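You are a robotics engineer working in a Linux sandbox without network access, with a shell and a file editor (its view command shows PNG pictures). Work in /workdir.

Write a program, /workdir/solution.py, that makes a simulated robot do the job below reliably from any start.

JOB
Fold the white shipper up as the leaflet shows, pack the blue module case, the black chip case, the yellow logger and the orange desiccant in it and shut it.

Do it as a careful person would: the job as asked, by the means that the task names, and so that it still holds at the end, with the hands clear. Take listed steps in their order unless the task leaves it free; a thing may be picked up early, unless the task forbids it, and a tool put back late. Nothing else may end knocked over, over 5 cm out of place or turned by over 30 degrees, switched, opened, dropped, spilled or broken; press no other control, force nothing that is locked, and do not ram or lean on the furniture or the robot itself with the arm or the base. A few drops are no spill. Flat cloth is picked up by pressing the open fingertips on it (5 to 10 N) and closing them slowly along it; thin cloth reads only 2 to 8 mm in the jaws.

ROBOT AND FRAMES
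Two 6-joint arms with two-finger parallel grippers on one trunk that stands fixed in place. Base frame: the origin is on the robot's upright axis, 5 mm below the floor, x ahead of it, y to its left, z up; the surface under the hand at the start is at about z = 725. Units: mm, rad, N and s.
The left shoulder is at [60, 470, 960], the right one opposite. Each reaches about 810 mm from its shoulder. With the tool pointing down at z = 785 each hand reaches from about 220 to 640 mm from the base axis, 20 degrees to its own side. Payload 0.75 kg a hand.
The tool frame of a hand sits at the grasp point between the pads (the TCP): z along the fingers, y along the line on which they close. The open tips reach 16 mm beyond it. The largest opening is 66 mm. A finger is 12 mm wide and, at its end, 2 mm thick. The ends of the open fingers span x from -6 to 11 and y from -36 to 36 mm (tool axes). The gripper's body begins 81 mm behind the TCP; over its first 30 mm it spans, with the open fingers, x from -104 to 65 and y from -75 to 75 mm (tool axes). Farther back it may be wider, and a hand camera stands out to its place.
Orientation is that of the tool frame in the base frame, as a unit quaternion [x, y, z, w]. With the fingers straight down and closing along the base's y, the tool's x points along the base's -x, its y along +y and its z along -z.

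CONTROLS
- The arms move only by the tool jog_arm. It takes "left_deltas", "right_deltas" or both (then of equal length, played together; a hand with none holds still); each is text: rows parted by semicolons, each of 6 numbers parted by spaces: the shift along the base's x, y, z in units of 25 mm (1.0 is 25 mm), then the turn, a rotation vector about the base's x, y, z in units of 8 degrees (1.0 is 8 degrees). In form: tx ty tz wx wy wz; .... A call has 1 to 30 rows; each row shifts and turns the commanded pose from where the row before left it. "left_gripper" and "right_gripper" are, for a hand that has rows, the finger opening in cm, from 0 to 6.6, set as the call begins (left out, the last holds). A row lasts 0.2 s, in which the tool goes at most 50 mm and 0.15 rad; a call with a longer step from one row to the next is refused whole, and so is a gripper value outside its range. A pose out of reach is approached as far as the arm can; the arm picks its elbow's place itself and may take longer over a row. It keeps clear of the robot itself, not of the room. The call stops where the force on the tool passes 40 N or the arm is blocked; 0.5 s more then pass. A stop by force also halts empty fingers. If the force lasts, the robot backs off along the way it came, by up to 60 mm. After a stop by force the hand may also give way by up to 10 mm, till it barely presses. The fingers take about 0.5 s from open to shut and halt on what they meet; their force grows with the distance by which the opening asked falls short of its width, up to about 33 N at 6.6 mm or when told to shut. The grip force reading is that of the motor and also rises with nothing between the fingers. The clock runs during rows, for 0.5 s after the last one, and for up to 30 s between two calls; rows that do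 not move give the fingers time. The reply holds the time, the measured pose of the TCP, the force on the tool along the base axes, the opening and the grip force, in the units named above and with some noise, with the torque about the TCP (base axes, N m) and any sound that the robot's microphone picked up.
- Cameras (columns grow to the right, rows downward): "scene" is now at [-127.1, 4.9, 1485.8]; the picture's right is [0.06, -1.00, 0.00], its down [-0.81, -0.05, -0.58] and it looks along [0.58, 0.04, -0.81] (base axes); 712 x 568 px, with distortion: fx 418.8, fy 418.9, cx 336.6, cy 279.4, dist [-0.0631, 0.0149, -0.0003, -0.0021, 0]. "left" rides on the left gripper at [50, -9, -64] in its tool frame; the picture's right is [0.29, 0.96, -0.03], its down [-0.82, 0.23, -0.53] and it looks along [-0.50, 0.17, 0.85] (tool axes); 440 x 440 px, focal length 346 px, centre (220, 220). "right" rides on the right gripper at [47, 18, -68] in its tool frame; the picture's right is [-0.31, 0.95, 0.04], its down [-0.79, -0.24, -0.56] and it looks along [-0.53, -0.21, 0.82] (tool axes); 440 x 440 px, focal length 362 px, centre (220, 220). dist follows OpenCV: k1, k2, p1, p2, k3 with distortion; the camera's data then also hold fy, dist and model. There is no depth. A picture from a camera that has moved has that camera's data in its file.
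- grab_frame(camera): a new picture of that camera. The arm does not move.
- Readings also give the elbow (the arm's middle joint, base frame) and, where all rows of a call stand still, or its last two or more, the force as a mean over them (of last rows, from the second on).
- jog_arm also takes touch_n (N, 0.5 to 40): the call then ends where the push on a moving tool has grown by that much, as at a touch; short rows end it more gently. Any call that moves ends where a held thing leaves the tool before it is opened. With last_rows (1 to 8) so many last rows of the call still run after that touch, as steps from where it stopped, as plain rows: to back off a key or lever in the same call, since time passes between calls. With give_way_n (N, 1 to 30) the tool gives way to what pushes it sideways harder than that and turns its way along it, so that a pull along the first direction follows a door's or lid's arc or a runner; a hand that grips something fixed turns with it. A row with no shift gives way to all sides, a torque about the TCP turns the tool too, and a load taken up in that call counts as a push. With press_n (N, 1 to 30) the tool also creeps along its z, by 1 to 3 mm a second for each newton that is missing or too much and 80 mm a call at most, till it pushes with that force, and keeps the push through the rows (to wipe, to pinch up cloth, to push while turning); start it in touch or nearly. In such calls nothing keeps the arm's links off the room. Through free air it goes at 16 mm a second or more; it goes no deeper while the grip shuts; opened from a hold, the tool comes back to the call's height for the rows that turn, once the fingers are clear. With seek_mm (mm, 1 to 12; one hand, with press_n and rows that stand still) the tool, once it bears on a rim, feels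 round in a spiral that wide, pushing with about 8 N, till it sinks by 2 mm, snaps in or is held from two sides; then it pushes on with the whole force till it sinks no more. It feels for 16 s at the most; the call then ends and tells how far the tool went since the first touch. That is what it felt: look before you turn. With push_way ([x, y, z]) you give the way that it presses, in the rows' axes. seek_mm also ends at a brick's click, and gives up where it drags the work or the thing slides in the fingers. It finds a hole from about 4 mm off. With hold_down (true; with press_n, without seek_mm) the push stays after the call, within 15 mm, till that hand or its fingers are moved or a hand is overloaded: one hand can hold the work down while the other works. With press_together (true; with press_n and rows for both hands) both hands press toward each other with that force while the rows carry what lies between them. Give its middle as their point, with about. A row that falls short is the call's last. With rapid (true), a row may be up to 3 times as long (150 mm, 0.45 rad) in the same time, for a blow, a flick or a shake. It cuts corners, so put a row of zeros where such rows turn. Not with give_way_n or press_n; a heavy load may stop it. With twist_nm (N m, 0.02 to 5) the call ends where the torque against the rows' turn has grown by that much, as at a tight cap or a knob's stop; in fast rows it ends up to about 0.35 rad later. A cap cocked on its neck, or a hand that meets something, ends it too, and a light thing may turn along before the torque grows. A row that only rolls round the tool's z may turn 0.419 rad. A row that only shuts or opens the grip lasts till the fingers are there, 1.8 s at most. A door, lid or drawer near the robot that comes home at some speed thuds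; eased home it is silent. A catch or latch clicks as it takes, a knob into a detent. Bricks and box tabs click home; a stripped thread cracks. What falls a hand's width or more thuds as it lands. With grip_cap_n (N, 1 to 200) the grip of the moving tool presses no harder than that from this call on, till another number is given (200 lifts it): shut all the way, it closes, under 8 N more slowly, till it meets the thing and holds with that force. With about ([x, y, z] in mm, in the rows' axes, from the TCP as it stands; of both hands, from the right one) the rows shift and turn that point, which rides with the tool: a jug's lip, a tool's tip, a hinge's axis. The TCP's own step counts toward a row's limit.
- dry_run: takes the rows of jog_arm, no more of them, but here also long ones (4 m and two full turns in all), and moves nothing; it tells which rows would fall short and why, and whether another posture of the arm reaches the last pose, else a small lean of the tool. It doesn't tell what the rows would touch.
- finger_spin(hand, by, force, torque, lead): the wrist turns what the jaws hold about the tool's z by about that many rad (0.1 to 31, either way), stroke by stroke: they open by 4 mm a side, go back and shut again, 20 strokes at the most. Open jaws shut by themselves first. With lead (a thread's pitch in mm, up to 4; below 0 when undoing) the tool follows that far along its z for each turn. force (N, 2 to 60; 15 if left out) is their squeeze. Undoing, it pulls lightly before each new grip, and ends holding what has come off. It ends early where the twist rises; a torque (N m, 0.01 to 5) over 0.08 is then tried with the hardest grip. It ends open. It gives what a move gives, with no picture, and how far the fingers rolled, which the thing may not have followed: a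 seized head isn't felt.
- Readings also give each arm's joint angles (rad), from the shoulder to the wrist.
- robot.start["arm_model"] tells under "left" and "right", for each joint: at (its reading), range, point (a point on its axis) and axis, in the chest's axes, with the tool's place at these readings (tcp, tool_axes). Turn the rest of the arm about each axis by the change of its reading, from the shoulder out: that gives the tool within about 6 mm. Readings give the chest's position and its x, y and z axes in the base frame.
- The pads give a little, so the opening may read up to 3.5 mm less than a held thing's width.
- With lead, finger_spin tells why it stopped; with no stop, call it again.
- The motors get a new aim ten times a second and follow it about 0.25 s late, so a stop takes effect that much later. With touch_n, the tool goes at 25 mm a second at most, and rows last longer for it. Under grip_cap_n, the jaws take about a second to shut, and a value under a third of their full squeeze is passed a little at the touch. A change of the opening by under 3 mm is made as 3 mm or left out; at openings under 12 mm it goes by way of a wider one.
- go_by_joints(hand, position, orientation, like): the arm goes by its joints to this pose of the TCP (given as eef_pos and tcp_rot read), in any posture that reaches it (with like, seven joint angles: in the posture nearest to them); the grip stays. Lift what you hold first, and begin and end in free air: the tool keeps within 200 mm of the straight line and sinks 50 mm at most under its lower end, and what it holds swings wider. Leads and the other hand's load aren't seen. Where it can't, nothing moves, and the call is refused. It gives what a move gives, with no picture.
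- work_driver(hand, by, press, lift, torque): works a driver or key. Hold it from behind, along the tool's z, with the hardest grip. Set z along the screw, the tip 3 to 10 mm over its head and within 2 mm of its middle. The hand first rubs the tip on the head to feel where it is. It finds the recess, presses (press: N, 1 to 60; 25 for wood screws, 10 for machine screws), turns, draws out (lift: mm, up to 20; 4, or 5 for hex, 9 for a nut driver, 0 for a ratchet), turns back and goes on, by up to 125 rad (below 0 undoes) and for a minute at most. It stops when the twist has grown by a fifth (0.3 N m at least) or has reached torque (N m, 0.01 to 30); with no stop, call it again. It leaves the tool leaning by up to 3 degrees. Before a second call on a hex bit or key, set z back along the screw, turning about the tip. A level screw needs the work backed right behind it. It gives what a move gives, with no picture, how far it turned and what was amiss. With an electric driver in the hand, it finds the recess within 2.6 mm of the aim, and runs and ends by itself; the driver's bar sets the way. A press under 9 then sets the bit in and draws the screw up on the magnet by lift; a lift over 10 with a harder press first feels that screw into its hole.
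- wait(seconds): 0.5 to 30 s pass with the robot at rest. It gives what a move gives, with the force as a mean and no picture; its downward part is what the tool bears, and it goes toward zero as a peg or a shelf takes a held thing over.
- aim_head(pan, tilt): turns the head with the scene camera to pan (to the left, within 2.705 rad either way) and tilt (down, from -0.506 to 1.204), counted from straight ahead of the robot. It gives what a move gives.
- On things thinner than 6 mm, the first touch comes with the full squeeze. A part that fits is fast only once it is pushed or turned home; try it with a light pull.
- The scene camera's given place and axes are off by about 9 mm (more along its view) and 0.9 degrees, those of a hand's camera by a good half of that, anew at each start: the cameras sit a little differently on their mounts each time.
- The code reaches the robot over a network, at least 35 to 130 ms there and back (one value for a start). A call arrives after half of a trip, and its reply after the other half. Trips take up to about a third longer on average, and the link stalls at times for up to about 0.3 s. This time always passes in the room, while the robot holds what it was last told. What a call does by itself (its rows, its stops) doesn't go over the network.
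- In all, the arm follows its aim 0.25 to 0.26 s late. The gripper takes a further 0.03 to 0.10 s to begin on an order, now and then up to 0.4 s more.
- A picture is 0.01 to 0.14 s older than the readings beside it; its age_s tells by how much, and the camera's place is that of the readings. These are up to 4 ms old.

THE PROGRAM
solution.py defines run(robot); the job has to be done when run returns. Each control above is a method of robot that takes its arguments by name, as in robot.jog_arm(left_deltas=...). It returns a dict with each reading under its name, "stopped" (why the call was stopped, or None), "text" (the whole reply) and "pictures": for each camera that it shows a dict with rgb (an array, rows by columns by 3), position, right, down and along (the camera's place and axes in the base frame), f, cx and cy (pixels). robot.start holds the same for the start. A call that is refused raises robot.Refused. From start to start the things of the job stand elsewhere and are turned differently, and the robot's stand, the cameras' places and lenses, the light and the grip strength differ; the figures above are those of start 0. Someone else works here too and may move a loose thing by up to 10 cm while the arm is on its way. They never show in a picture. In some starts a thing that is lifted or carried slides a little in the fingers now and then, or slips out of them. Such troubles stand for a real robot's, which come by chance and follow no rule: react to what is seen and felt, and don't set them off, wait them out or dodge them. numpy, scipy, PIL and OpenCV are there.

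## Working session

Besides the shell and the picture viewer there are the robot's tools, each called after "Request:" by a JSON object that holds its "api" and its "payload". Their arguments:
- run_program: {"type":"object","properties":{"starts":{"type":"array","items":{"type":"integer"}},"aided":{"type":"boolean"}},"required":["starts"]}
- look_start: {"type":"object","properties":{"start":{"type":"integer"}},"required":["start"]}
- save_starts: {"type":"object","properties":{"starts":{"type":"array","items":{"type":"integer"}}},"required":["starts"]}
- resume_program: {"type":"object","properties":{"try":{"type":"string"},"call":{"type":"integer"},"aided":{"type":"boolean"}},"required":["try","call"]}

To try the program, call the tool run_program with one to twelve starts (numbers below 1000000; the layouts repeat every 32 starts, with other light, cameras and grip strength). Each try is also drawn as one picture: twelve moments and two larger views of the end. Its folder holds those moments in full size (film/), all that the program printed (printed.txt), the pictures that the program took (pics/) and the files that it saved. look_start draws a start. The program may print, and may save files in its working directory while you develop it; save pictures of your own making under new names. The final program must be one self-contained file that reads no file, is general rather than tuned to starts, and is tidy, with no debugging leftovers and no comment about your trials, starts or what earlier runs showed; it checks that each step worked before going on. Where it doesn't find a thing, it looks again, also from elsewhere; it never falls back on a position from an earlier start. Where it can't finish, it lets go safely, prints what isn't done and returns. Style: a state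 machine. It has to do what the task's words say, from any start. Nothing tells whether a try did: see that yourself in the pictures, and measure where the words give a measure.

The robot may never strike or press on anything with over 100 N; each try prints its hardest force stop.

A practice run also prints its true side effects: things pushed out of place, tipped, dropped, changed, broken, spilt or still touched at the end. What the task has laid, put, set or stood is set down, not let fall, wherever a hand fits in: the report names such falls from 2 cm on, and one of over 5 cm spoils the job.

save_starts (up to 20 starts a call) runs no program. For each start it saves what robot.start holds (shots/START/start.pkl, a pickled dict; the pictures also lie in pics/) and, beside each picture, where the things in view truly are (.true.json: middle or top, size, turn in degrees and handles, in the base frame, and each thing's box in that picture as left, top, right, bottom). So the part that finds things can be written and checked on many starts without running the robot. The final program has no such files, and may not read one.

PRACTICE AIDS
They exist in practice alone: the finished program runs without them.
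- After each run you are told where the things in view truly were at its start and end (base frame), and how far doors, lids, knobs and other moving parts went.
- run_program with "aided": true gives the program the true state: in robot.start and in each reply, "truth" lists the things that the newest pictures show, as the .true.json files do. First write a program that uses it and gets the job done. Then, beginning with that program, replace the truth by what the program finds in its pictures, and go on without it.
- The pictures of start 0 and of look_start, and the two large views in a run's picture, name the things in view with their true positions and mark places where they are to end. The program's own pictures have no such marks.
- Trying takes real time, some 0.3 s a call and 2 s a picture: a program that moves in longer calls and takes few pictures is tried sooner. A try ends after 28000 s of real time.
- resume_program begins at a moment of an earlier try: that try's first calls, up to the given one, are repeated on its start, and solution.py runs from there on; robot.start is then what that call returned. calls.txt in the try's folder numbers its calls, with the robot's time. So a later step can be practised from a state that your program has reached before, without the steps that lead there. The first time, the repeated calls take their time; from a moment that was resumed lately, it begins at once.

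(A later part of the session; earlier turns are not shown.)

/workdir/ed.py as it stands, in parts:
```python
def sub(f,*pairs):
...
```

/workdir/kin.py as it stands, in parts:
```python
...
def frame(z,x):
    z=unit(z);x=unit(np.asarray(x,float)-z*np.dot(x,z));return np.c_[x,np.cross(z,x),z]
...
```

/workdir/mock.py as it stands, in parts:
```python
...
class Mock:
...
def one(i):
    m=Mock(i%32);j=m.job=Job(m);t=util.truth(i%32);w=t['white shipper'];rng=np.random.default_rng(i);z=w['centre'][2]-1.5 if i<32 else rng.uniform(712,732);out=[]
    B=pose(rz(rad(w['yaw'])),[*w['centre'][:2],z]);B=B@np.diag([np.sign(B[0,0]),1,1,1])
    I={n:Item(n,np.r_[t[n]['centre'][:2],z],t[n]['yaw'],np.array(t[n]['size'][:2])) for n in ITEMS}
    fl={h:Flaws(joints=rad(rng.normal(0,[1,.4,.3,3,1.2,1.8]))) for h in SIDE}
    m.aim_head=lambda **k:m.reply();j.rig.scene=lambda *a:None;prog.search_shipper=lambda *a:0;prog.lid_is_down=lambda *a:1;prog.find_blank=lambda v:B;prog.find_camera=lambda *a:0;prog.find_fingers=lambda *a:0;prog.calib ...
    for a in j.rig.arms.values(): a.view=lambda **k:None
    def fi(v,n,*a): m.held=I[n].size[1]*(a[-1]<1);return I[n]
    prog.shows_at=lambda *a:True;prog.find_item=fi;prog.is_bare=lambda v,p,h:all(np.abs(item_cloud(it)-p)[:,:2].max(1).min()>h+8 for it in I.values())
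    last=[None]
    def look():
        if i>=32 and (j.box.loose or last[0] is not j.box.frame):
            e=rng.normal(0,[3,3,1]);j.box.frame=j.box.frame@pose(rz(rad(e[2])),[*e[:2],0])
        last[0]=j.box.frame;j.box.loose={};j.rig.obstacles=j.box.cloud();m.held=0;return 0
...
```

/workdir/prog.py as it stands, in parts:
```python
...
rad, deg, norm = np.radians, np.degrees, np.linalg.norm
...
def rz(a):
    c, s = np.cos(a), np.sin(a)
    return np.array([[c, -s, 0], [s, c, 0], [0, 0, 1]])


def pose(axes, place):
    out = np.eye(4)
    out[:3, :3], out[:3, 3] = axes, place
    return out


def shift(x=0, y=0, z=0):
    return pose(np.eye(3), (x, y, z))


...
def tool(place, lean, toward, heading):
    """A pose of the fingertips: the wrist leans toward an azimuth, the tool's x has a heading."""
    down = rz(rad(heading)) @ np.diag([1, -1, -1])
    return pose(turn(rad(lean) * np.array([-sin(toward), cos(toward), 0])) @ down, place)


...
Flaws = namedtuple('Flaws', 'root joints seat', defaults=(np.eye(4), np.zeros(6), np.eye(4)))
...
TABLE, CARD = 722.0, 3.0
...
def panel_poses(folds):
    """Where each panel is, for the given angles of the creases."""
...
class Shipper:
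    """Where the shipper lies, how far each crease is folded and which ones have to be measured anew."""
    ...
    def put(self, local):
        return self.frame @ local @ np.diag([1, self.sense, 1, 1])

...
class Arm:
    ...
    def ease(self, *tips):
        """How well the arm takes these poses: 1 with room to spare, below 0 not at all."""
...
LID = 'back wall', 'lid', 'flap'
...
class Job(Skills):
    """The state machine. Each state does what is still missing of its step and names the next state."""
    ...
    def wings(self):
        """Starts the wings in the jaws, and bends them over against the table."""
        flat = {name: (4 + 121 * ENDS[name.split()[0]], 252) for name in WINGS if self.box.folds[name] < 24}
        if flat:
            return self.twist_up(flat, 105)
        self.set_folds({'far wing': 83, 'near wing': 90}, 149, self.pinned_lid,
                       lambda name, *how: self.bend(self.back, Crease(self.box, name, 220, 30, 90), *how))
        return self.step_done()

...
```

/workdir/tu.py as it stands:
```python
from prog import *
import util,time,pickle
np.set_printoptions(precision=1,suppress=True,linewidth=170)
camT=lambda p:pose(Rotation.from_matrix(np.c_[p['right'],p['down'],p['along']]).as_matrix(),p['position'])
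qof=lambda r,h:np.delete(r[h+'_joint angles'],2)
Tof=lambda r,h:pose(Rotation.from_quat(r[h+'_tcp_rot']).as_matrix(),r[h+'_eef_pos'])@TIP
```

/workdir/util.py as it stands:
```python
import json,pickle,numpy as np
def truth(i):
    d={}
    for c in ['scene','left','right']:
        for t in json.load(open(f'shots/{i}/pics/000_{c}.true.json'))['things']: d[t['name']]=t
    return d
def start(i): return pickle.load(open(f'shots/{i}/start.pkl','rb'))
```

```bash
cd /workdir && cat src/6_skills.py src/5_plan.py; cat mk.sh ms.sh sol.sh
```

```text
# ---------------------------------------------------------------- skills

ENDS = {'far': 1, 'near': -1}
DWELL = 10
LID = 'back wall', 'lid', 'flap'


def down(force):
    return np.array([0, 0, -float(force)])


class Skills:
    """What the hands can do with the shipper and the items. `front` and `back` are the hands at its two ends."""

    def __init__(self, robot):
        self.rig = Rig(robot)
        self.box = self.front = self.back = self.scene = None
        self.items, self.packed = {}, {}

    def azimuth(self, arm):
        return 90 if arm is self.back else -90

    def look(self):
        """Measures where the shipper lies and how far the creases that were worked on are folded."""
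        self.scene = self.rig.scene()
        box, view, results = self.box, self.scene, []
        raised = {name: (angle - 14, angle + 15) for name, angle in box.folds.items()
                  if angle and name not in box.locked} | box.loose
        steady = [name for name in NAMES if name not in hanging_on(box.loose)]
        for span, only, loose in ((None, steady, box.loose), (None, (), box.loose), (None, NAMES, box.loose),
                                  ((140, 140), NAMES, box.loose), ((28, 28), steady, raised)):
            frame = search_shipper(view, box.frame, box.folds, span, only=only) if only else box.frame
            share, frame, folds = measure_shipper(view, frame, box.folds, loose)
            results.append((share, frame, folds))
            if share < 0.85:
                results.append(measure_shipper(view, search_shipper(view, frame, folds), box.folds, loose))
            if max(share, results[-1][0]) > 0.8:
                break
        share, frame, folds = max(results, key=lambda result: result[0])
        if share < 0.6:
            raise Setback('the shipper does not look as it should')
        moved = norm(frame[:3, 3] - box.frame[:3, 3])
        box.frame, box.folds = frame, folds
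        box.loose = {name: limits for name, limits in box.loose.items()
                     if share < 0.78 or view.hides(frame, folds, name)}
        self.rig.obstacles = box.cloud()
        return moved

    def hover(self, *aims):
        """Takes hands to poses over the shipper, and makes sure that this still lies there."""
        for arm, tip, grip in aims:
            arm.travel(tip, grip=grip, cap=FULL_GRIP)
        if self.look() > 20:
            raise Setback('the shipper has moved')

    def pin_pose(self, arm, y, lean, z=0):
        return self.box.at([0, y, CARD + 9 * sin(lean) + z], lean, self.azimuth(arm), self.azimuth(arm))

    def bear_down(self, arm, force):
        arm.stay(3, push=down(force / 2))
        arm.anchor()
        arm.stay(2, push=down(force))

    def hold(self, arm, y, lean=40, force=21):
        """Pins the bottom to the table with the shut fingers."""
        self.hover((arm, self.pin_pose(arm, y, lean, 85), 0))
        arm.land(self.pin_pose(arm, y, lean))
        self.bear_down(arm, force)
        self.look()

    @contextmanager
    def pinned(self, arm, y, **how):
        self.hold(arm, y, **how)
        yield
        self.rig.rest(self.front if arm is self.back else self.back)
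        self.rig.rest()

    def hold_ridge(self):
        """Presses the top of the front wall down from outside, which also pins the shipper."""
        self.hover((self.front, self.box.at([0, -72, 95], 64, -90, 180), 0))
        self.front.land(self.box.at([0, -72, 53], 64, -90, 180))
        self.front.press(down(22))
        self.look()

    @contextmanager
    def pinned_ridge(self):
        self.hold_ridge()
        yield
        self.rig.obstacles = self.box.cloud()
        self.rig.park()

    @contextmanager
    def pinned_lid(self):
        """Pins the raised lid to the table for a while. The empty tray rocks up meanwhile."""
        arm, box = self.front, self.box

        def at(share, z=0):
            place = on_lid(170, share * box.folds['back wall'], share * box.folds['lid'])
            return self.pin_pose(arm, place[1], 40, place[2] + z)

        self.hover((arm, at(1, 60), 0))
        box.rocked = True
        arm.play(arm.through(at(1, 15), step=15) + [at(share) for share in np.linspace(1, 0, 14)])
        self.bear_down(arm, 21)
        yield
        self.rig.park(self.back)
        arm.rise(25)
        self.level()

    def level(self):
        """Presses the bottom down next to the back wall, so that the shipper rests on it and not on its lid."""
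        arm = self.front
        arm.travel(self.pin_pose(arm, 62, 0, 110), grip=0)
        arm.go(self.pin_pose(arm, 58, 0, 35))
        arm.go(self.pin_pose(arm, 50, 0, 3), step=2.5)
        arm.rise(90)
        self.box.rocked = False
        self.box.doubt(LID)
        self.rig.park()

    def opposite_holds(self, names, alongs, goal=None, least=-0.3):
        """For each hand, its way of taking one of two opposite edges, here and on the way to a goal."""
        box, across = self.box, names[0].split()[0] in ENDS
        carries = [np.eye(4)] if goal is None else [between(box.frame, goal, t) @ inv(box.frame) for t in (0, 0.5, 1)]
        walls = np.vstack([[0, 0, 0], *(point for point in box.cloud() if point[2] > box.floor + 35 and across)])

        def ways(arm, name, along):
            start = box.folds[name]
            for lean in (45, 48, 38, 30) if across else (0, 12, -12, 24, -24, 36, -36):
                crease = Crease(box, name, along, lean, self.azimuth(arm) if across else 180)
                tips = [shift(z=z) @ crease.at_edge(start, start, 7) for z in (0, 60)]
                tips += [crease.at_edge(start, max(start, angle)) for angle in crease.stages if goal is None]
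                ease = min(arm.ease(*[carry @ tip for carry in carries for tip in tips]),
                           hand_gap(tips[0], OPEN, walls) / 15)
                yield ease, (ease, crease)

        def options():
            for along, pair in itertools.product(alongs, (names, names[::-1])[:1 + across]):
                arms = self.front, self.back
                eases, creases = zip(*[easiest(ways(arm, name, along), -np.inf) for arm, name in zip(arms, pair)])
                yield min(eases), dict(zip(arms, creases))
        return easiest(options(), least)

    @contextmanager
    def squeezing(self, holds, force):
        """Sets a fingertip of each hand on the table beside opposite edges, and pushes them together for a while."""
        def beside(crease, gap, z=0):
            angle = self.box.folds[crease.name]
            angle = 90 if angle > (90 if gap else 70) else angle
            return shift(z=z) @ crease.at_edge(angle, angle, gap)

        self.hover(*[(arm, beside(crease, 7, 60), crease.jaws) for arm, crease in holds.items()])
        for arm, crease in holds.items():
            arm.land(beside(crease, 7))
            arm.stay(3, push=down(6))
        try:
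            self.rig.play(*[Move(arm, line(arm.aim, beside(crease, 0, (arm.tip - arm.aim)[2, 3]), 0.8),
                                 push=crease.push(force) + down(4)) for arm, crease in holds.items()])
            yield
        except Setback:
            for arm in holds:
                arm.slacken()
            raise
        finally:
            self.release(holds)

    def release(self, holds):
        """Takes the fingertips out beyond where the edges can spring back to, and then away."""
        self.rig.play(*[Move(arm, [arm.aim] * 5, push=down(0)) for arm in holds])
        moves = []
        for arm, crease in holds.items():
            outward = max(8, crease.length - OPEN / 2 + 6 - crease.place(arm.aim)[0])
            free = shift(*self.box.way(*outward * crease.out[:2], 6)) @ arm.aim
            moves.append(Move(arm, arm.through(free, step=5) + [free] * 2 + line(free, arm.raised(free, 50), 12)))
        self.rig.play(*moves)
        self.rig.obstacles = self.box.cloud()
        self.rig.rest()

    def slide(self, holds, goal):
        """Takes the flat blank between the hands by its ends and slides it to a place."""
        with self.squeezing(holds, 6):
            frame, self.box.frame = self.box.frame, goal
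            carries = [shift(z=4) @ step @ inv(frame) for step in [frame] * 3 + line(frame, goal, 8, 0.025)]
            self.rig.play(*[Move(arm, [arm.aim], push=arm.push - down(4)) for arm in holds])
            self.rig.play(*[Move(arm, [carry @ arm.aim for carry in carries], push=crease.push(6))
                            for arm, crease in holds.items()])

    def lift(self, holds, names, force):
        """Raises the panels named by their edges, which the fingertips take along by friction."""
        with self.squeezing(holds, force):
            starts = {arm: self.box.folds[crease.name] for arm, crease in holds.items() if crease.name in names}
            felt = {arm: arm.aim @ inv(holds[arm].at_edge(start, start)) for arm, start in starts.items()}
            self.box.expect({name: max(self.box.folds[name], 22) for name in names}, margin=38)
            for shares in np.split(np.linspace(0, 1, 29)[1:], [4, 16]):
                moves = []
                for arm, start in starts.items():
                    crease = holds[arm]
                    angles = start + shares * max(crease.stages[1] - start, 0)
                    push = crease.push(np.interp(angles[-1], crease.stages, (force, 9)), angles[-1])
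                    moves.append(Move(arm, [felt[arm] @ crease.at_edge(start, a) for a in angles], push=push))
                self.rig.play(*moves, *[Move(arm, [arm.aim], push=moves[0].push * [-1, -1, 0] + down(4))
                                        for arm in holds if arm not in starts])
            self.rig.wait(DWELL)

    def bend(self, arm, crease, most, attempt):
        """Pushes a panel over to an angle with the outer fingertip, and lets the crease take a set.

        The hand gives way to the panel, so the fingertip keeps low at first, lest it slip over the edge."""
        radius, start = 0.78 * crease.length, crease.slope()

        def at(u, z):
            return crease.at(u, max(z, 3.5) + 7 * sin(crease.lean), 0, -OPEN / 2)

        def arc(angle):
            reach = np.interp(angle, (30, 90), (crease.length - 9 - 3 * attempt, radius))
            sink = np.interp(angle, (60, 90), (8.5, 1.5))
            return at(reach * cos(angle) + 1.5 * sin(angle), 1.5 + radius * sin(angle) - sink * cos(angle))

        u, z = crease.length * cos(start), radius * sin(start) - 6
        arm.travel(at(u + 11, 76), grip=OPEN)
        arm.land(at(u + 11, z))
        self.box.expect({crease.name: max(start, 0.6 * most)})
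        self.box.expect(dict.fromkeys(hanging_on([crease.name])[1:], -15), margin=40)
        arm.play(line(arm.aim, at(u + 3 - 6 * cos(start), z), 4) + [arc(angle) for angle in ramp(start, most, 5)])
        beyond = np.zeros(3)
        for _ in range(7):
            u, z = crease.place(arm.tip)
            if deg(np.arctan2(z - 1.5 - 7 * sin(crease.lean), u + OPEN / 2)) > most - 4.4 or norm(beyond) > 40:
                break
            beyond += 0.9 * (arc(most) - arm.tip)[:3, 3]
            arm.go(shift(*beyond) @ arc(most), step=4)
        self.rig.wait(DWELL)
        arm.play(arm.through(arc(most), step=8) + [arc(a) for a in ramp(most, self.box.folds[crease.name] - 16, 7)])
        arm.rise(45)

    def twist(self, arm, name, place, most):
        """Takes a panel of the raised lid by its faces and turns it about its crease."""
        box, start, rest = self.box, self.box.folds[name], most - 62

        def at(angle, gap=0):
            folds = {**box.folds, name: angle}
            folds['back wall'] = min(folds['back wall'], 138 - folds['lid'] - folds['flap'])
            return box.put(panel_poses(folds)[name] @ tool([*place, CARD / 2], 90, 90, 180) @ shift(z=-gap))

        arm.travel(at(start, 65), grip=46)
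        arm.land(at(start))
        arm.stay(2, grip=0)
        box.expect({name: rest}, margin=30)
        box.doubt(LID, margin=30)
        arm.play([at(angle) for angle in ramp(start, most, 7)])
        self.rig.wait(DWELL)
        arm.play([at(angle) for angle in ramp(most, rest, 7)])
        arm.stay(grip=30)
        arm.go(at(rest, 65), step=12)

    def swing_ear(self, arm, name, most, lean):
        """Pushes an ear round its upright crease, low down, with the outer fingertip."""
        signs, azimuth = [ENDS[name.split()[0]], np.sign(self.azimuth(arm)), 1], self.azimuth(arm)

        def arc(angle, gap=3):
            place = [74.5 - 42 * sin(angle) + gap * cos(angle), 83.2 + 42 * cos(angle) + (gap + 3) * sin(angle), 17]
            return self.box.at(np.multiply(place, signs), lean, azimuth, azimuth)

        side = PANELS[name].parent
        start = min(self.box.folds[name], 60) if self.box.folds[name] > 30 else -45
        before = arc(start, 17 + 49 * max(0, cos(self.box.folds[side])))
        arm.travel(shift(z=62) @ before, grip=54)
        arm.land(before)
        self.box.expect({side: self.box.folds[side], name: 0.59 * most})
        arm.play(line(arm.aim, arc(start), 6) + [arc(angle) for angle in ramp(start, most, 7.5)])
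        self.rig.wait(DWELL)
        arm.play([arc(angle, 6) for angle in ramp(most, 68, 12)])
        arm.rise(62)

    def drag(self, arm, crease, goal):
        """Takes a raised side by its faces and slides the shipper to a place."""
        box, length = self.box, crease.length
        start = min(crease.slope(), 80)
        reach, depth = length * cos(start), min(length * sin(start) - 3, 20)
        path = [(length * cos(a) - depth / np.tan(rad(a)) / 2, 1 + length * sin(a) - depth)
                for a in [start] + ramp(start, max(78, box.folds[crease.name]), 6)]
        first = (reach / 2, path[0][1])
        self.hover((arm, crease.at(reach / 2, 80), max(reach + 16, 34)))
        arm.land(crease.at(*first))
        box.expect({crease.name: max(42, box.folds[crease.name])})
        arm.play([crease.at(*place) for place in [first] * 2 + path], grip=0, cap=25)
        held = inv(box.frame) @ arm.aim
        frames, box.frame = [box.frame] + line(box.frame, goal, 8, 0.03), goal
        slack = np.clip(turn_between(frames[0], goal)[2] * 2, -0.04, 0.04)
        path = [frame @ held for frame in frames]
        arm.play(path + [pose(rz(slack) @ path[-1][:3, :3], path[-1][:3, 3])])
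        arm.stay(2, grip=OPEN)
        arm.rise(55, cap=FULL_GRIP)
        self.rig.obstacles = box.cloud()

    def find_items(self):
        """Checks on the packed items, and finds the others from the head or, failing that, from the hands."""
        def search(view):
            for name in self.items:
                self.items[name] = self.items[name] or find_item(view, name, self.box.floor, (480, 0), (290, 700), 2)
            return all(self.items.values())

        self.rig.park()
        self.look()
        view = self.scene
        self.packed = {name: slot for name, slot in self.packed.items() if shows_at(view, name, self.box.frame, slot)}
        self.items = {name: None for name in ITEMS if name not in self.packed}
        lookouts = itertools.product(self.rig.arms.values(), [(360, 170), (300, 330), (470, 330), (470, 520), None])
        while not search(view):
            arm, place = next(lookouts, (None, None))
            if arm is None:
                raise Setback('not found: ' + ', '.join(name for name, item in self.items.items() if not item))
            if place:
                self.rig.rest(arm, place=(*place, 1000))
            else:
                self.rig.park(arm)
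            view = arm.view()
        for name, item in list(self.items.items()):
            slot = apply(inv(self.box.frame), item.place)[:2]
            if np.all(np.abs(slot) < (82, 64)):
                self.packed[self.items.pop(name).name] = slot

    def transfer(self, name, goals):
        """Looks at an item closely, takes it and sets it down at one of the goals."""
        item, arms = self.items[name], list(self.rig.arms.values())
        obstacles = np.vstack([self.box.cloud()] + [item_cloud(other) for other in self.items.values()
                                                    if other.name != name])
        self.rig.obstacles = obstacles
        arm, pick, drop = plan_transfer(arms, item, goals, obstacles)
        for _ in range(3):
            arm.travel(over(pick), grip=OPEN)
            item = find_item(arm.view(), name, item.place[2], item.place[:2], (140, 140), 0.6)
            if item is None:
                raise Setback(f'the {name} is no longer there')
            before, (_, pick, drop) = pick, plan_transfer([arm], item, goals, obstacles)
            if norm(pick[:3, 3] - before[:3, 3]) < 14 and norm(turn_between(before, pick)) < 0.4:
                break
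        length, width = item.size
        load = [corners([-length / 2, length / 2 + 7], [-width / 2, width / 2], [-14, 8])]
        arm.go(pick @ shift(z=-45), grip=width + 16)
        arm.land(pick)
        for step in (lambda: arm.stay(3, grip=0, cap=20), lambda: arm.rise(8, step=4),
                     lambda: arm.carry(shift(z=8) @ drop, load)):
            step()
            if abs(arm.width + 1.5 - width) > 10:
                raise Setback(f'the {name} is not in the jaws')
        arm.land(shift(z=-1) @ drop)
        arm.stay(2, grip=arm.width + 9)
        arm.go(arm.aim @ shift(z=-25), step=6)
        arm.rise(50, cap=FULL_GRIP)

# ---------------------------------------------------------------- planning

def viewpoints(arm, frame, count, seed):
    """Poses from which a hand's camera sees the blank, with the wrist set as variously as may be."""
    chance, options = np.random.default_rng(seed), []
    for _ in range(1500):
        target = apply(frame, chance.uniform([-60, -100, 0], [60, 220, 0]))
        target[0] = max(target[0], 350)
        way = target - shoulder(arm.name)
        swing, lean, roll, distance = chance.uniform([-0.9, -0.3, -2.0, 230], [0.9, 0.8, 2.0, 360])
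        axes = rz(np.arctan2(way[1], way[0]) + swing) @ ry(np.pi - lean) @ rz(roll)
        sight = axes @ arm.mount[:3, :3] @ unit(np.array([0, -0.2, 1]))
        tip = pose(axes, target - distance * sight - axes @ arm.mount[:3, 3])
        hand = apply(tip, np.vstack(HAND_PARTS))
        if (sight[2] < -0.6 and lowest(tip) > TABLE + 80 and 200 < hand[:, 0].min() and hand[:, 0].max() < 620
                and arm.ease(tip) == 1):
            options.append(arm.joints(tip))
    if len(options) < count:
        raise Setback('the hands cannot look at the blank')
    chosen = options[:1]
    while len(chosen) < count:
        chosen.append(max(options, key=lambda q: norm(np.array(chosen) - q, axis=1).min()))
    return [forward(arm.name, q) for q in sorted(chosen, key=lambda q: q[3] + q[5])]


def easiest(options, least=-0.3):
    """Of (ease, choice) pairs in order of preference, the first choice that is about as easy as any."""
    options = list(options)
    most = max(ease for ease, _ in options)
    if most < least:
        raise Setback('no hand reaches it')
    return next(choice for ease, choice in options if ease >= min(most - 0.05, 0.6))


def item_pose(place, yaw):
    return pose(rz(rad(yaw)), place)


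def item_cloud(item):
    spans = [np.linspace(-size / 2, size / 2, 7) for size in item.size]
    return apply(item_pose(item.place, item.yaw), corners(*spans, [ITEM_HEIGHT]))


def over(grasp):
    """The pose before a grasp from which the hand's camera sees the whole item."""
    return grasp @ shift(38, 0, -125)


def plan_transfer(arms, item, goals, obstacles):
    """The arm and its poses for taking an item across its width and setting it down at one of the goals."""
    def best(arm, places, grip, approach):
        poses = [place @ pose(rz(half), 0) @ grip for place in places for half in (0, np.pi)]
        scores = [arm.ease(tip, approach(tip)) for tip in poses]
        scores = [ease if ease < -0.5 else min(ease, 0.7 + hand_gap(tip, item.size[1] + 8, obstacles) / 10)
                  - 0.03 * norm(turn_between(arm.aim, tip)) for ease, tip in zip(scores, poses)]
        return max(scores), poses[np.argmax(scores)]

    turns = [pose(rz(rad(a)), 0) for a in (range(0, 180, 30) if item.name == ORANGE else [item.yaw])]
    options = []
    for arm, lean, roll in itertools.product(arms, range(-20, 41, 10), (0, -7, 7, -14, 14)):
        height = 4 + 6 * cos(lean) + 5.5 * sin(abs(lean)) + item.size[1] / 2 * sin(abs(roll))
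        grip = tool([0, 0, height], lean, 0, 0) @ nudge([0, 0, 0, rad(roll), 0, 0]) @ shift(-3.5, 0, 6)
        ease, pick = best(arm, [shift(*item.place) @ t for t in turns], grip, over)
        cost = abs(lean) / 80 + abs(roll) / 25
        if ease - cost > max([-1.2] + [option[0] for option in options]):
            other, drop = best(arm, goals, grip, lambda tip: shift(z=70) @ tip)
            if min(ease, other) > -0.3:
                options.append((min(ease, other) - cost, arm, pick, drop))
    if not options:
        raise Setback(f'no hand reaches the {item.name}')
    return max(options, key=lambda option: option[0])[1:]

#!/bin/bash
cd /workdir; export OMP_NUM_THREADS=1 OPENBLAS_NUM_THREADS=1; ./build.sh; python3 mock.py "$@" 2>&1 | cut -c1-150 | grep -v "^[0-9]* 419,-*57\( [a-z]*\)*$" | head -9; echo mock done
#!/bin/bash
cd /workdir; export OMP_NUM_THREADS=1 OPENBLAS_NUM_THREADS=1; ./build.sh; python3 mock.py $(seq 32 ${1:-231}) > ms.txt 2>&1; while read l; do echo "$l" | grep -o "\[[a-zN][^]]*\]\|[a-z0-9]*:[-0-9.]*@\|Error" | sed 's/:[-0-9.]*@//' | sort -u; done < ms.txt | sort | uniq -c | sort -rn | head -20
#!/bin/bash
# sol.sh "first,last,src,tries,ex.fn" : write the dev solution.py
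cd /workdir; ./build.sh; printf "import sys; sys.path.insert(0,'/workdir')\nimport harness,ex\nrun=harness.make($1)\n" > solution.py
```

```bash
cd /workdir && cat src/4_motion.py; grep -n "def square_at" -A12 src/2_model.py; cat ed.py
```

```text
# ---------------------------------------------------------------- moving

STIFFNESS = np.array([82, 225, 285, 63, 133, 10.4])
PLAY, PLAY_PER_LOAD = np.array([3, 2.5, 3, 3.3, 3.5, 3.4]) * 1e-3, 1.5e-3
SAG = np.array([0, 2.6, 2.4, 4, 2, 0]) * 1e-3
OPEN, FULL_GRIP, MOST_ROWS, MOST_STRAIN = 66, 200, 30, 0.11
Move = namedtuple('Move', 'arm path grip push', defaults=(None, None))


def camera_pose(picture):
    axes = Rotation.from_matrix(np.c_[picture['right'], picture['down'], picture['along']])
    return pose(axes.as_matrix(), picture['position'])


def lowest(tip):
    return apply(tip, np.vstack([corners([0, 9], [-34, 34], [0])] + HAND_PARTS))[:, 2].min()


def in_short_rows(plans):
    """The arms' plans, with each row that is too long for one of them cut up for both."""
    steps = {arm: list(zip([arm.command] + plan, plan)) for arm, plan in plans.items()}
    counts = np.max([[len(line(a, b, 48, 0.145)) for a, b in pairs] for pairs in steps.values()], 0)
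    return {arm: [between(a, b, (k + 1) / count) for (a, b), count in zip(pairs, counts) for k in range(count)]
            for arm, pairs in steps.items()}


class Arm:
    """An arm that is told true poses of its fingertips, and makes up for offsets, sag and friction."""

    def __init__(self, rig, name, reply):
        self.rig, self.name = rig, name
        self.flaws, self.drift, self.strayed = Flaws(), np.zeros(6), False
        self.read(reply)
        self.command, self.target, self.push = self.reading, self.q, np.zeros(3)
        self.mount = inv(self.reading @ TIP) @ camera_pose(reply['pictures'][name])

    def read(self, reply):
        get = lambda key: reply[f'{self.name}_{key}']
        self.q, self.width = np.delete(get('joint angles'), 2), get('gripper_width')
        self.load = norm(get('ft_force'))
        self.reading = pose(Rotation.from_quat(get('tcp_rot')).as_matrix(), get('eef_pos'))

    def sync(self):
        """Gives the arm an absolute pose, so that the one to which the rows add up is known."""
        self.command, self.strayed = self.reading, False
        self.rig.call('go_by_joints', hand=self.name, position=self.command[:3, 3].tolist(),
                      orientation=Rotation.from_matrix(self.command[:3, :3]).as_quat().tolist(),
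                      like=np.insert(self.q, 2, 0).tolist())

    def slacken(self):
        """Starts afresh from where the arm stands, with no push."""
        self.target, self.push = self.q, np.zeros(3)
        self.sync()

    def tip_at(self, q):
        return self.flaws.root @ forward(self.name, q + self.flaws.joints)

    @property
    def tip(self):
        return self.tip_at(self.q)

    @property
    def aim(self):
        return self.tip_at(self.target)

    def joints(self, tip, beyond=0.02):
        q = backward(self.name, inv(self.flaws.root) @ tip)
        if q is None or np.any(np.abs(q - self.flaws.joints - (LOW + HIGH) / 2) > (HIGH - LOW) / 2 + beyond):
            raise Setback(f'the {self.name} hand does not reach that far')
        return q - self.flaws.joints

    def ease(self, *tips):
        """How well the arm takes these poses: 1 with room to spare, below 0 not at all."""
        margins = [1]
        for tip in tips:
            try:
                q = self.joints(tip, np.inf)
            except Setback:
                return -9
            hand = np.vstack([apply(t, np.vstack(HAND_PARTS)) for t in (tip, forward(self.name, q))])
            margins += [(q[2] - 0.45) / 0.35, (q[4] - 0.18) / 0.25, *(HIGH - q) / 0.12, *(q - LOW) / 0.12,
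                        np.maximum(hand[:, 0] - 197, hand[:, 2] - 870).min() / 10]
        return min(margins)

    def parts(self, slack):
        """The corners of convex pieces that enclose the arm, the fingers first."""
        joints = apply(self.flaws.root, chain(self.name, self.q + self.flaws.joints)[0])
        return ([padded(apply(self.tip, part), slack) for part in hand_parts(self.width)]
                + [padded(joints[k:k + 2], 35 + slack) for k in (1, 2)])

    def commands(self, path, push):
        """The poses to ask for on a path along which the push grows or fades to the one given."""
        joints = np.array([self.target] + [self.joints(tip) for tip in path])
        pushes = np.linspace(self.push, self.push if push is None else push, len(joints))
        commands = []
        for k, (q, force) in enumerate(zip(joints, pushes)):
            before = max(k - 1, 0)
            for change in (joints[before + 1:before + 4] - joints[before])[::-1]:
                self.drift = np.where(np.abs(change) > 0.002, np.sign(change), self.drift)
            points, axes, tip = chain(self.name, q)
            load = weight_torques(points, axes, tip)
            strain = np.cross(axes, tip[:3, 3] - points) @ force / 1000 / STIFFNESS
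            lead = ((PLAY + PLAY_PER_LOAD * np.abs(load)) * self.drift - SAG * load
                    + strain / max(1, np.abs(strain).max() / MOST_STRAIN))
            asked = (q + lead).clip(LOW + 0.004, HIGH - 0.004)
            commands.append(forward(self.name, np.maximum(asked, [-9, -9, 0.35, -9, 0.05, -9])) @ inv(TIP))
        self.target, self.push = joints[-1], pushes[-1]
        return commands

    def rows(self, commands):
        steps = [np.r_[(b - a)[:3, 3] / 25, deg(turn_between(a, b)) / 8]
                 for a, b in zip([self.command] + commands, commands)]
        self.command = commands[-1]
        return '; '.join(' '.join(f'{value:.5f}' for value in step) for step in steps)

    def raised(self, tip, height):
        """A pose higher up, and nearer to the shoulder where the arm would have to stretch for it."""
        wrist = apply(inv(self.flaws.root) @ tip, [0, 0, -HAND]) - shoulder(self.name)
        excess = norm(wrist + [0, 0, max(height, 0)]) - max(norm(wrist), 590)
        return shift(*-1.1 * max(excess, 0) * unit(wrist[:2]), max(height, 0)) @ tip

    def through(self, *tips, step=25):
        return sum((line(a, b, step) for a, b in zip((self.aim,) + tips, tips)), [])

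    def swing(self, origin, goal):
        """A path by the joints, raised where it would sink below the line between its ends."""
        start, end = self.joints(origin), self.joints(goal)
        floors = lowest(origin), lowest(goal)

        def at(t):
            tip = self.tip_at(start + t * (end - start))
            return self.raised(tip, np.interp(t, (0, 1), floors) - lowest(tip))

        times = np.linspace(0, 1, 31)
        tips = [at(t) for t in times]
        rows = np.cumsum([0] + [max(norm(b[:3, 3] - a[:3, 3]) / 36, norm(turn_between(a, b)) / 0.115, 0.01)
                                for a, b in zip(tips, tips[1:])])
        return [at(t) for t in np.interp(ramp(0, max(rows[-1] - 0.4, 0), 1), rows, times)] + [goal]

    def play(self, path, grip=None, push=None, cap=None):
        self.rig.play(Move(self, path, grip, push), cap=cap)

    def go(self, *tips, step=25, **how):
        self.play(self.through(*tips, step=step), **how)

    def route(self, goal):
        """A path that rises, swings over and sinks, high enough to clear what stands on the table."""
        for height in range(0, 260, 20):
            ends = [self.raised(tip, TABLE + height - lowest(tip)) for tip in (self.aim, goal)]
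            path = self.swing(*ends)
            gaps = [hand_gap(tip, self.width, self.rig.obstacles) for tip in [self.aim, goal] + path]
            if min(gaps[2:]) >= min(20, *gaps[:2]) - 1:
                break
        return line(self.aim, ends[0], 25) + path + line(ends[1], goal, 25)

    def travel(self, goal, **how):
        self.play(self.route(goal) + [goal], **how)

    def carry(self, goal, load):
        """Takes a load to above a pose, and no higher than the things in the way call for."""
        path = [self.aim] + self.swing(self.aim, goal)
        needs = [next((z for z in range(12, 260, 5)
                       if hand_gap(self.raised(tip, z), self.width, self.rig.obstacles, load) > 16), 260) for tip in path]
        needs = maximum_filter1d(needs, 3)
        heights = np.minimum(np.maximum.accumulate(needs), np.maximum.accumulate(needs[::-1])[::-1])
        self.go(*map(self.raised, path, heights), step=38)

    def land(self, goal, **how):
        """Goes straight to a pose, and gently over the last centimetre."""
        near = between(goal, self.aim, min(1, 10 / max(norm(goal[:3, 3] - self.aim[:3, 3]), 1)))
        self.play(self.through(near, step=15) + line(near, goal, 3), **how)

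    def stay(self, rows=1, **how):
        self.play([self.aim] * rows, **how)

    def anchor(self):
        """Makes the pose in which the hand was stopped its aim, so that it pushes just as it is told to."""
        self.target, self.drift = self.q, np.zeros(6)

    def press(self, force):
        """Bears on what the hand is about to touch, with a force that counts from where that stops it."""
        self.stay(3, push=0.6 * force)
        stopped = shift(z=(self.tip - self.aim)[2, 3]) @ self.aim
        for share in (0.7, 0.85, 1):
            self.play([stopped] * 2, push=share * force)
            if self.load > 28:
                return

    def rise(self, height, **how):
        if self.push.any():
            self.stay(push=np.zeros(3))
        self.go(self.raised(self.aim, height), **how)

    def view(self, slack=1):
        picture = self.rig.picture(self.name)
        self.q = backward(self.name, camera_pose(picture) @ inv(self.mount))
        return View(picture, self.tip @ self.mount @ self.flaws.seat, self.parts(slack)[:2])


class Rig:
    """Both arms and the scene camera."""

    def __init__(self, robot):
        self.robot, self.head, self.clicks, self.obstacles = robot, np.eye(4), 0, np.zeros((1, 3))
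        self.arms = {name: Arm(self, name, robot.start) for name in SIDE}

    def call(self, control, **arguments):
        """Uses a control. Gives the row in which something slid off the fingers, if that ended the call."""
        try:
            reply = getattr(self.robot, control)(**arguments)
        except self.robot.Refused as refusal:
            raise Setback(str(refusal)) from refusal
        for arm in self.arms.values():
            arm.read(reply)
        lines = reply['text'].splitlines()
        self.clicks += sum(text.count('click') for text in lines if text.startswith('heard'))
        shortfalls = re.findall(r'(\w+) hand out of reach.*short by ([\d.]+) mm and ([\d.]+) rad', reply['text'])
        for name, distance, angle in shortfalls:
            self.arms[name].strayed = True
            if float(distance) > 8 or float(angle) > 0.1:
                raise Setback(f'the {name} hand falls short')
        trouble = reply['stopped'] or ''
        if trouble and 'left the tool' not in trouble:
            raise Setback(trouble)
        return trouble and int([*re.findall(r'row (\d+)', trouble), MOST_ROWS][0])

    def play(self, *moves, cap=None):
        """Plays one move for each hand given, together."""
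        changes = [norm(move.push - move.arm.push) for move in moves if move.push is not None]
        count = max([len(move.path) for move in moves] + [int(change / 6) + 1 for change in changes])
        plans = in_short_rows({arm: arm.commands(path + path[-1:] * (count - len(path)), push)
                               for arm, path, _, push in moves})
        settings = {f'{move.arm.name}_gripper': float(np.clip(move.grip, 0, OPEN)) / 10
                    for move in moves if move.grip is not None}
        if cap:
            settings['grip_cap_n'] = cap
        for _ in range(20):
            row = self.call('jog_arm', **settings,
                            **{f'{arm.name}_deltas': arm.rows(plan[:MOST_ROWS]) for arm, plan in plans.items()})
            plans = self.resumed(plans, row) if row else {arm: plan[MOST_ROWS:] for arm, plan in plans.items()}
            if not any(plans.values()):
                return
        raise Setback('the move keeps being stopped')

    def resumed(self, plans, row):
        """A stop slackens both arms. Gives the plans that take them back and go on from that row."""
        count = max(map(len, plans.values()))
        plans = {arm: plans.get(arm, [arm.command] * count)[min(row, count) - 1:] for arm in self.arms.values()}
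        for arm in plans:
            arm.sync()
        return {arm: [between(arm.command, plan[0], t) for t in (0.2, 0.4, 0.6, 0.8)] + plan
                for arm, plan in plans.items()}

    def wait(self, seconds):
        self.call('wait', seconds=seconds)

    def picture(self, camera):
        return self.robot.grab_frame(camera=camera)['pictures'][camera]

    def scene(self, ignored=()):
        picture = self.picture('scene')
        parts = [part for arm in self.arms.values() for part in arm.parts(5)]
        return View(picture, camera_pose(picture) @ self.head, [*parts, *PLATFORM, *ignored])

    def rest(self, *arms, place=(350, 340, 900)):
        """Takes hands to their own sides."""
        moves = []
        for arm in arms or self.arms.values():
            goal = tool(np.multiply(place, [1, SIDE[arm.name], 1]), 0, 0, 150 * SIDE[arm.name])
            if arm.push.any():
                arm.rise(80)
            if not np.allclose(arm.aim, goal, atol=0.1):
                moves.append(Move(arm, arm.route(goal), OPEN))
        if moves:
            self.play(*moves, cap=FULL_GRIP)
        for move in moves:
            if move.arm.strayed:
                move.arm.sync()

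    def park(self, *arms):
        self.rest(*arms, place=(330, 520, 990))

    def let_go(self):
        """After a setback: loosens the grips, lifts the hands clear and parks them."""
        for arm in sorted(self.arms.values(), key=lambda arm: -lowest(arm.tip)):
            for step in (lambda: arm.stay(grip=arm.width + 14 * (arm.width > 1)),
                         lambda: arm.rise(TABLE + 130 - lowest(arm.tip), step=12), arm.stay):
                with suppress(Setback):
                    arm.slacken()
                    step()
        self.park()
171:    def square_at(self, x, y):
172-        return pose(np.diag([1, self.sense, 1]), [x, y * self.sense, self.floor])
173-
174-    def cloud(self):
175-        return apply(self.frame, folded(self.folds, *RIM[:2]))
176-
177-
178-class Crease:
179-    """Poses of a hand whose jaws lie across a crease on the table; u runs outward from the crease."""
180-
181-    def __init__(self, box, name, along, lean, heading):
182-        panel = PANELS[name]
183-        self.box, self.name, self.lean, self.out = box, name, lean, rz(rad(panel.out))[:, 0]
def sub(f,*pairs):
    p='/workdir/src/'+[x for x in __import__('os').listdir('/workdir/src') if x.startswith(str(f))][0] if isinstance(f,int) else f
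    s=open(p).read()
    for a,b in zip(pairs[::2],pairs[1::2]):
        if isinstance(a,tuple):
            assert s.count(a[0])==1,(s.count(a[0]),a[0]);i=s.index(a[0]);k=s.index(a[1],i+1) if a[1] else len(s);s=s[:i]+b+s[k:]
        else:
            assert s.count(a)==1,(s.count(a),a);s=s.replace(a,b)
    open(p,'w').write(s)
```

```bash
cd /workdir && python3 - <<'E'
from ed import sub
sub('/workdir/mock.py','(fl,np.eye(4),B,25)','(fl,np.eye(4),B,dict(left=9,right=9,scene=1))',"setattr(j.rig,'clicks',dict(left=9,right=9,scene=1))","setattr(j.rig,'clicks',2)")
E
./mk.sh; time ./ms.sh 231
```

```text
mock done
Still running in the background as job /tmp/bash_jobs.1000/32dbd1a34350 (pid 28708).
```

```bash
cd /workdir && nproc; wc -l ms.txt; grep -v "^[0-9]* 419,-*57\( [a-z]*\)*$" ms.txt | cut -c1-260 | head -30
```

```text
2
88 ms.txt
32 419,-57 [flap: the left hand does not reach tha['twist_up', 'twist']]
33 419,-57 q3:0.45@[1501,1833]
34 419,-57 blu yel q3:0.46@[1501,1833]
36 419,-57 bla [flap: the left hand does not reach tha['twist_up', 'twist']]
37 419,-57 bla ora q3:0.49@[1501,1833]
39 419,-57 q3:0.48@[1501,1833]
41 419,-57 q3:0.35@[1501,1833]
50 419,-57 blu bla q3:0.43@[1501,1833]
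51 419,-57 ora q3:0.42@[1501,1833]
55 419,-57 blu bla yel [flap: the left hand does not reach tha['twist_up', 'twist']]
58 419,-57 ora q3:0.45@[1501,1833]
60 419,57 yel ora q3:0.41@[1501,1833]
61 419,-57 bla [square: no hand reaches the shipper[]] [square: no hand reaches the shipper[]] [square: no hand reaches the shipper[]] [square: no hand reaches the shipper[]] [square: no hand reaches the shipper[]] [square: no hand reaches the shipper[]] [squa
80 419,-57 q3:0.49@[1501,1833]
83 419,-57 ora [flap: the left hand does not reach tha['twist_up', 'twist']]
84 419,-57 bla q3:0.42@[1501,1833]
88 419,-57 bla yel q3:0.47@[1501,1833]
89 419,-57 [flap: the left hand does not reach tha['twist_up', 'twist']]
93 419,-57 bla [square: no hand reaches the shipper[]] [square: no hand reaches the shipper[]] [square: no hand reaches the shipper[]] [square: no hand reaches the shipper[]] [square: no hand reaches the shipper[]] [square: no hand reaches the shipper[]] [squa
94 419,-57 blu yel q3:0.47@[1501,1833]
96 419,-57 q3:0.35@[1501,1833] lim:-0.01@[1501,1833]
97 419,-57 [flap: the left hand does not reach tha['twist_up', 'twist']]
103 419,-57 q3:0.34@[1501,1833] lim:-0.02@[1501,1833]
112 419,-57 q3:0.45@[1501,1833]
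115 419,-57 ora [flap: the left hand does not reach tha['twist_up', 'twist']]
```

```bash
cd /workdir && kill -- -$(cat /tmp/bash_jobs.1000/32dbd1a34350/pid); grep -n "^def tool" -A10 src/1_kin.py; sed -n 120,239p src/2_model.py
```

```text
94:def tool(place, lean, toward, heading):
95-    """A pose of the fingertips: the wrist leans toward an azimuth, the tool's x has a heading."""
96-    down = rz(rad(heading)) @ np.diag([1, -1, -1])
97-    return pose(turn(rad(lean) * np.array([-sin(toward), cos(toward), 0])) @ down, place)
98-
99-
100-def corners(*spans):
101-    return np.array(list(itertools.product(*spans)), float)
102-
103-
104-# ---------------------------------------------------------------- the arms
    wide = 2 + 2 * pixel[:, None]
    here, inner, near, outer = first_card(folds, eye, np.array(
        [place, place - wide * across, place + 2 * across, place + (1 + wide) * across]))
    lit = (up[:, 2] * np.sign(tilt) > 0.4) | (tilt > 0.3)
    apart = np.isfinite(inner) | np.isinf(outer)
    dark = cut & (facing > 0.3) & (place[:, 2] > 6) & (np.isfinite(inner + near + outer) | ~lit & apart)
    step = np.isfinite(inner) & np.isinf(near) & np.isinf(outer) & lit & ~dark & (np.abs(tilt) > 0.06)
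    keep = (here > -3) & (step | dark)
    flat[:, 2] += step * np.sign(tilt) * CARD / 2
    breadth = np.where(step, 1, 1.3 + facing * CARD / 2 / pixel)
    return Edges(*(column[keep] for column in (folded(folds, panel, flat), across, step, breadth, panel, flat)))


def finger_edges(eye):
    """The outline of the open fingertips as the hand's own camera sees it."""
    borders = np.array([[(14, 45.3, -25), (9.05, 34, 0)], [(9.05, 33, 0), (-1, 33, 0)],
                        [(-1, 33, 0), (-7.7, 34.7, -20)]])
    place, across = [], []
    for s in (1, -1):
        for a, b in borders * [1, s, 1]:
            place.append(np.linspace(a, b, 8)[1:-1])
            across.append(s * unit(np.cross(b - a, place[-1] - eye)))
    return Edges(np.vstack(place), np.vstack(across), np.ones(36, bool), np.ones(36))


class Shipper:
    """Where the shipper lies, how far each crease is folded and which ones have to be measured anew."""

    def __init__(self, frame):
        self.frame, self.folds, self.loose, self.locked = frame, dict.fromkeys(NAMES, 0), {}, []
        self.sense, self.floor, self.rocked = np.sign(np.linalg.det(frame)), frame[2, 3], False

    def expect(self, folds, margin=15):
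        """Notes that creases may now stand anywhere between where they were and the angles given."""
        for name, angle in folds.items():
            ends = [self.folds[name] - 15, self.folds[name] + 15, angle - margin, angle + margin, *self.loose.get(name, ())]
            self.folds[name], self.loose[name] = angle, (max(min(ends), -60 if 'ear' in name else -2 - self.folds['back wall'] / 2), max(ends))

    def doubt(self, names, margin=15):
        self.expect({name: self.folds[name] for name in names}, margin)

    def at(self, place, lean, toward, heading, aside=0):
        """A hand's pose in the base frame, set off along its jaws from the place given."""
        return self.put(tool(place, lean, toward, heading) @ shift(y=aside))

    def put(self, local):
        return self.frame @ local @ np.diag([1, self.sense, 1, 1])

    def way(self, *vector):
        return self.frame[:3, :3] @ vector

    def square_at(self, x, y):
        return pose(np.diag([1, self.sense, 1]), [x, y * self.sense, self.floor])

    def cloud(self):
        return apply(self.frame, folded(self.folds, *RIM[:2]))


class Crease:
    """Poses of a hand whose jaws lie across a crease on the table; u runs outward from the crease."""

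    def __init__(self, box, name, along, lean, heading):
        panel = PANELS[name]
        self.box, self.name, self.lean, self.out = box, name, lean, rz(rad(panel.out))[:, 0]
        self.axis = np.cross(self.out, [0, 0, 1])
        self.point = np.r_[panel.hinge, 0] + along * np.abs(self.axis)
        self.axes = tool(0, lean, heading, heading)[:3, :3]
        self.length = ((panel.outline - panel.hinge) @ self.out[:2]).max()
        self.stages = (37 if panel.out % 180 else 25, 50)
        self.jaws = 43 if name == 'inner wall' else OPEN

    def at(self, u, z, roll=0, outward=0):
        rolled = turn(rad(roll) * self.axis)
        place = self.point + u * self.out + [0, 0, z] + outward * rolled @ self.out
        return self.box.put(pose(rolled @ self.axes, place))

    def slope(self):
        """How steeply the edge stands at least. From the head, 30 degrees can look like 55."""
        angle = self.box.folds[self.name]
        return angle if angle > 70 else min(angle, 30)

    def at_edge(self, start, angle, gap=0):
        """The open hand with the lowest corner of its outer fingertip leading, at the edge of a panel.

        The fingertip stands on the table while the panel is at `start`, and rises with it to `angle`.
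        In the first stage the hand rolls with it, so that the inner fingertip keeps the card behind the crease down."""
        height = self.length * (sin(angle) - sin(start))
        slew = -np.clip(self.lean, -11, 11) * np.sign(self.axes[:, 0] @ self.axis)
        roll = (min(height, self.length * sin(self.stages[0])) - 6) / self.jaws
        axes = turn(roll * self.axis) @ rz(rad(slew)) @ self.axes
        corner = [4 + 5 * np.sign(self.lean), self.jaws / 2 * np.sign(axes[:, 1] @ self.out), 0]
        place = self.point + (self.length * cos(angle) + CARD / 2 * sin(angle) + gap) * self.out + [0, 0, height]
        return self.box.put(pose(axes, place - axes @ corner))

    def push(self, force, angle=0):
        """A push on the edge, along the panel but for what it takes to bend the crease.

        Where the inner fingertip stands on the crease it also bears down, so that the next crease stays flat."""
        across = min(9 * angle, 80 + 3 * angle) / self.length
        inward, upward = force * cos(angle) + across * sin(angle), across * cos(angle) - force * sin(angle)
        bearing = angle and self.jaws < self.length
        return self.box.way(*-inward * self.out[:2], np.interp(angle, self.stages, (-9, -5)) if bearing else upward)

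    def place(self, tip):
        local = apply(inv(self.box.frame), tip[:3, 3]) - self.point
        return local @ self.out, local[2]


def on_lid(y, wall, lid, flap=None):
    """A point on the middle line of the outer face of the lid or, with a third angle, of its flap."""
    poses = panel_poses({'back wall': wall, 'lid': lid, 'flap': flap})
    return apply(poses['lid' if flap is None else 'flap'], [0, y, 0])


def on_inner_wall(wall, roll):
    """The place (u, z) from the front crease of a point on the outer face of the inner wall."""
    poses = panel_poses({'front wall': wall, 'wall top': 0.3 * roll, 'inner wall': 0.7 * roll})
    _, y, z = apply(poses['inner wall'], [0, -171, 0])
    return -86.6 - y, z
```

```bash
cd /workdir && sed -n 1,45p src/2_model.py && cat > t1.py <<'E'
from tu import *
import prog,mock
rng=np.random.default_rng(0)
res={}
for k in range(60):
    m=mock.Mock(0);j=Job(m);arm=j.rig.arms['left'];arm.flaws=Flaws(joints=rad(rng.normal(0,[1,.4,.3,3,1.2,1.8])))
    e=rng.normal(0,[4,4,1.5]);box=Shipper(pose(rz(rad(e[2])),[420+e[0],-88+e[1],rng.uniform(712,732)]))
    box.folds.update({'back wall':rng.uniform(26,38),'lid':rng.uniform(-8,5),'flap':25})
    for name,place,most in [('flap',(0,313),128),('flap',(-30,313),128),('far wing',(125,252),105),('near wing',(-117,252),105)]:
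      for slew in (-20,-10,0,10,20,30):
        def at(angle,gap=0):
            folds={**box.folds,name:angle};folds['back wall']=min(folds['back wall'],138-folds['lid']-folds['flap'])
            return box.put(panel_poses(folds)[name]@tool([*place,CARD/2],90,90+slew,180+slew)@shift(z=-gap))
        res.setdefault((name,place,slew),[]).append(arm.ease(at(box.folds[name],65),at(box.folds[name]),at(60),at(90),at(most),at(most-62,65)))
for k,v in res.items(): print(k,np.round(np.percentile(v,[0,10,50]),2))
E
python3 t1.py
```

```text
# ---------------------------------------------------------------- the shipper
# Its frame lies on the table under the middle of the bottom, with y toward the lid and x away
# from the robot. Where the lid lies to the right the frame is a mirror image and the hands swap.

TABLE, CARD = 722.0, 3.0
Panel = namedtuple('Panel', 'parent hinge out outline')


def make_panels():
    """Each panel's parent, a point of its crease, the azimuth in which it lies and its outline."""
    def whole(half):
        return np.array(half + [(-x, y) for x, y in half[::-1]], float)

    panels = {
        'bottom': Panel(None, (0, 0), 0, whole([(101.5, -86.6), (101.5, 86.5)])),
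        'front wall': Panel('bottom', (0, -86.6), -90, whole([(103, -135.6), (103, -86.6)])),
        'wall top': Panel('front wall', (0, -135.6), -90, whole([(99, -142.5), (99, -135.6)])),
        'inner wall': Panel('wall top', (0, -142.5), -90, whole([(96, -190.2), (99, -142.5)])),
        'back wall': Panel('bottom', (0, 86.5), 90, whole([(101, 86.5), (101, 135.7)])),
        'lid': Panel('back wall', (0, 135.7), 90, whole([(97, 135.7), (97, 298.5)])),
        'flap': Panel('lid', (0, 298.5), 90, whole([(92.2, 298.5), (80.7, 338.9)]))}
    for end, s in (('far', 1), ('near', -1)):
        side = end + ' side'
        for name, parent, hinge, out, outline in (
                ('side', 'bottom', (101.5, 0), 90 - 90 * s,
                 [(101.5, -83.2), (150.4, -83.2), (150.4, 83.2), (101.5, 83.2)]),
                ('front ear', side, (0, -83.2), -90,
                 [(104.7, -83.2), (104.7, -143.7), (138.7, -143.7), (148.5, -124), (148.5, -83.2)]),
                ('back ear', side, (0, 83.2), 90,
                 [(148.5, 83.2), (148.5, 119), (138.5, 138.7), (104.7, 138.7), (104.7, 83.2)]),
                ('wing', 'lid', (97, 0), 90 - 90 * s,
                 [(97, 138), (108.1, 143.9), (120.3, 155.2), (130.3, 170.5), (138, 186.4),
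                  (138.2, 275.4), (97, 291.8)]),
                ('tab', 'inner wall', (0, -190.2), -90,
                 [(40, -193.2), (72, -193.2), (73, -190.2), (39, -190.2)])):
            panels[f'{end} {name}'] = Panel(parent, (s * hinge[0], hinge[1]), out,
                                            (np.array(outline) * [s, 1])[::s])
    return panels


PANELS = make_panels()
NAMES = list(PANELS)


def hanging_on(creases):
('flap', (0, 313), -20) [-9. -9. -9.]
('flap', (0, 313), -10) [-0.7 -0.3  0.1]
('flap', (0, 313), 0) [0.7 0.9 1. ]
('flap', (0, 313), 10) [1. 1. 1.]
('flap', (0, 313), 20) [0.2 0.4 0.6]
('flap', (0, 313), 30) [-0.7 -0.6 -0.1]
('flap', (-30, 313), -20) [-0.8 -0.5 -0. ]
('flap', (-30, 313), -10) [0.5 0.7 1. ]
('flap', (-30, 313), 0) [1. 1. 1.]
('flap', (-30, 313), 10) [1. 1. 1.]
('flap', (-30, 313), 20) [-0.   0.2  0.5]
('flap', (-30, 313), 30) [-0.8 -0.6 -0.2]
('far wing', (125, 252), -20) [-9.  -9.   0.2]
('far wing', (125, 252), -10) [0.1 0.8 1. ]
('far wing', (125, 252), 0) [1. 1. 1.]
('far wing', (125, 252), 10) [1. 1. 1.]
('far wing', (125, 252), 20) [0.9 1.  1. ]
('far wing', (125, 252), 30) [-0.2  0.3  1. ]
('near wing', (-117, 252), -20) [1. 1. 1.]
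('near wing', (-117, 252), -10) [1. 1. 1.]
('near wing', (-117, 252), 0) [1. 1. 1.]
('near wing', (-117, 252), 10) [-0.8  0.2  1. ]
('near wing', (-117, 252), 20) [-3.5 -2.1 -0.8]
('near wing', (-117, 252), 30) [-4.7 -3.8 -2.6]
```

```bash
cd /workdir && export OMP_NUM_THREADS=1 OPENBLAS_NUM_THREADS=1; cat > t2.py <<'E'
from tu import *
import prog,mock,traceback,sys
tw=Job.twist
def twist(s,arm,name,place,most):
    if name=='flap': print(np.round(s.box.frame[:3,3]),round(deg(np.arctan2(s.box.frame[1,0],s.box.frame[0,0])),1),{k:round(s.box.folds[k]) for k in LID},most,np.round(deg(arm.flaws.joints),1))
    try: tw(s,arm,name,place,most)
    except Setback as e: print([(f.lineno,f.name) for f in traceback.extract_tb(e.__traceback__)][:3]);sys.exit()
Job.twist=twist
print(mock.one(int(sys.argv[1])))
E
for i in 32 36 41; do python3 t2.py $i; done; grep -n "def twist(" prog.py
```

```text
[430. -92. 715.] -1.9 {'back wall': 35, 'lid': 2, 'flap': 22} 122 [ 0.8 -0.   0.2 -2.  -2.2  3. ]
[(6, 'twist'), (1371, 'twist'), (897, 'play')]
[435. -91. 716.] -4.2 {'back wall': 35, 'lid': 2, 'flap': 22} 122 [-0.3 -0.1 -0.1  3.4  0.2  0.6]
[(6, 'twist'), (1371, 'twist'), (897, 'play')]
[425. -92. 731.] -2.4 {'back wall': 35, 'lid': 2, 'flap': 22} 122 [ 0.3 -0.   0.2 -4.   1.3  0.2]
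41 419,-57 q3:0.35@[1501,1833]
1357:    def twist(self, arm, name, place, most):
```

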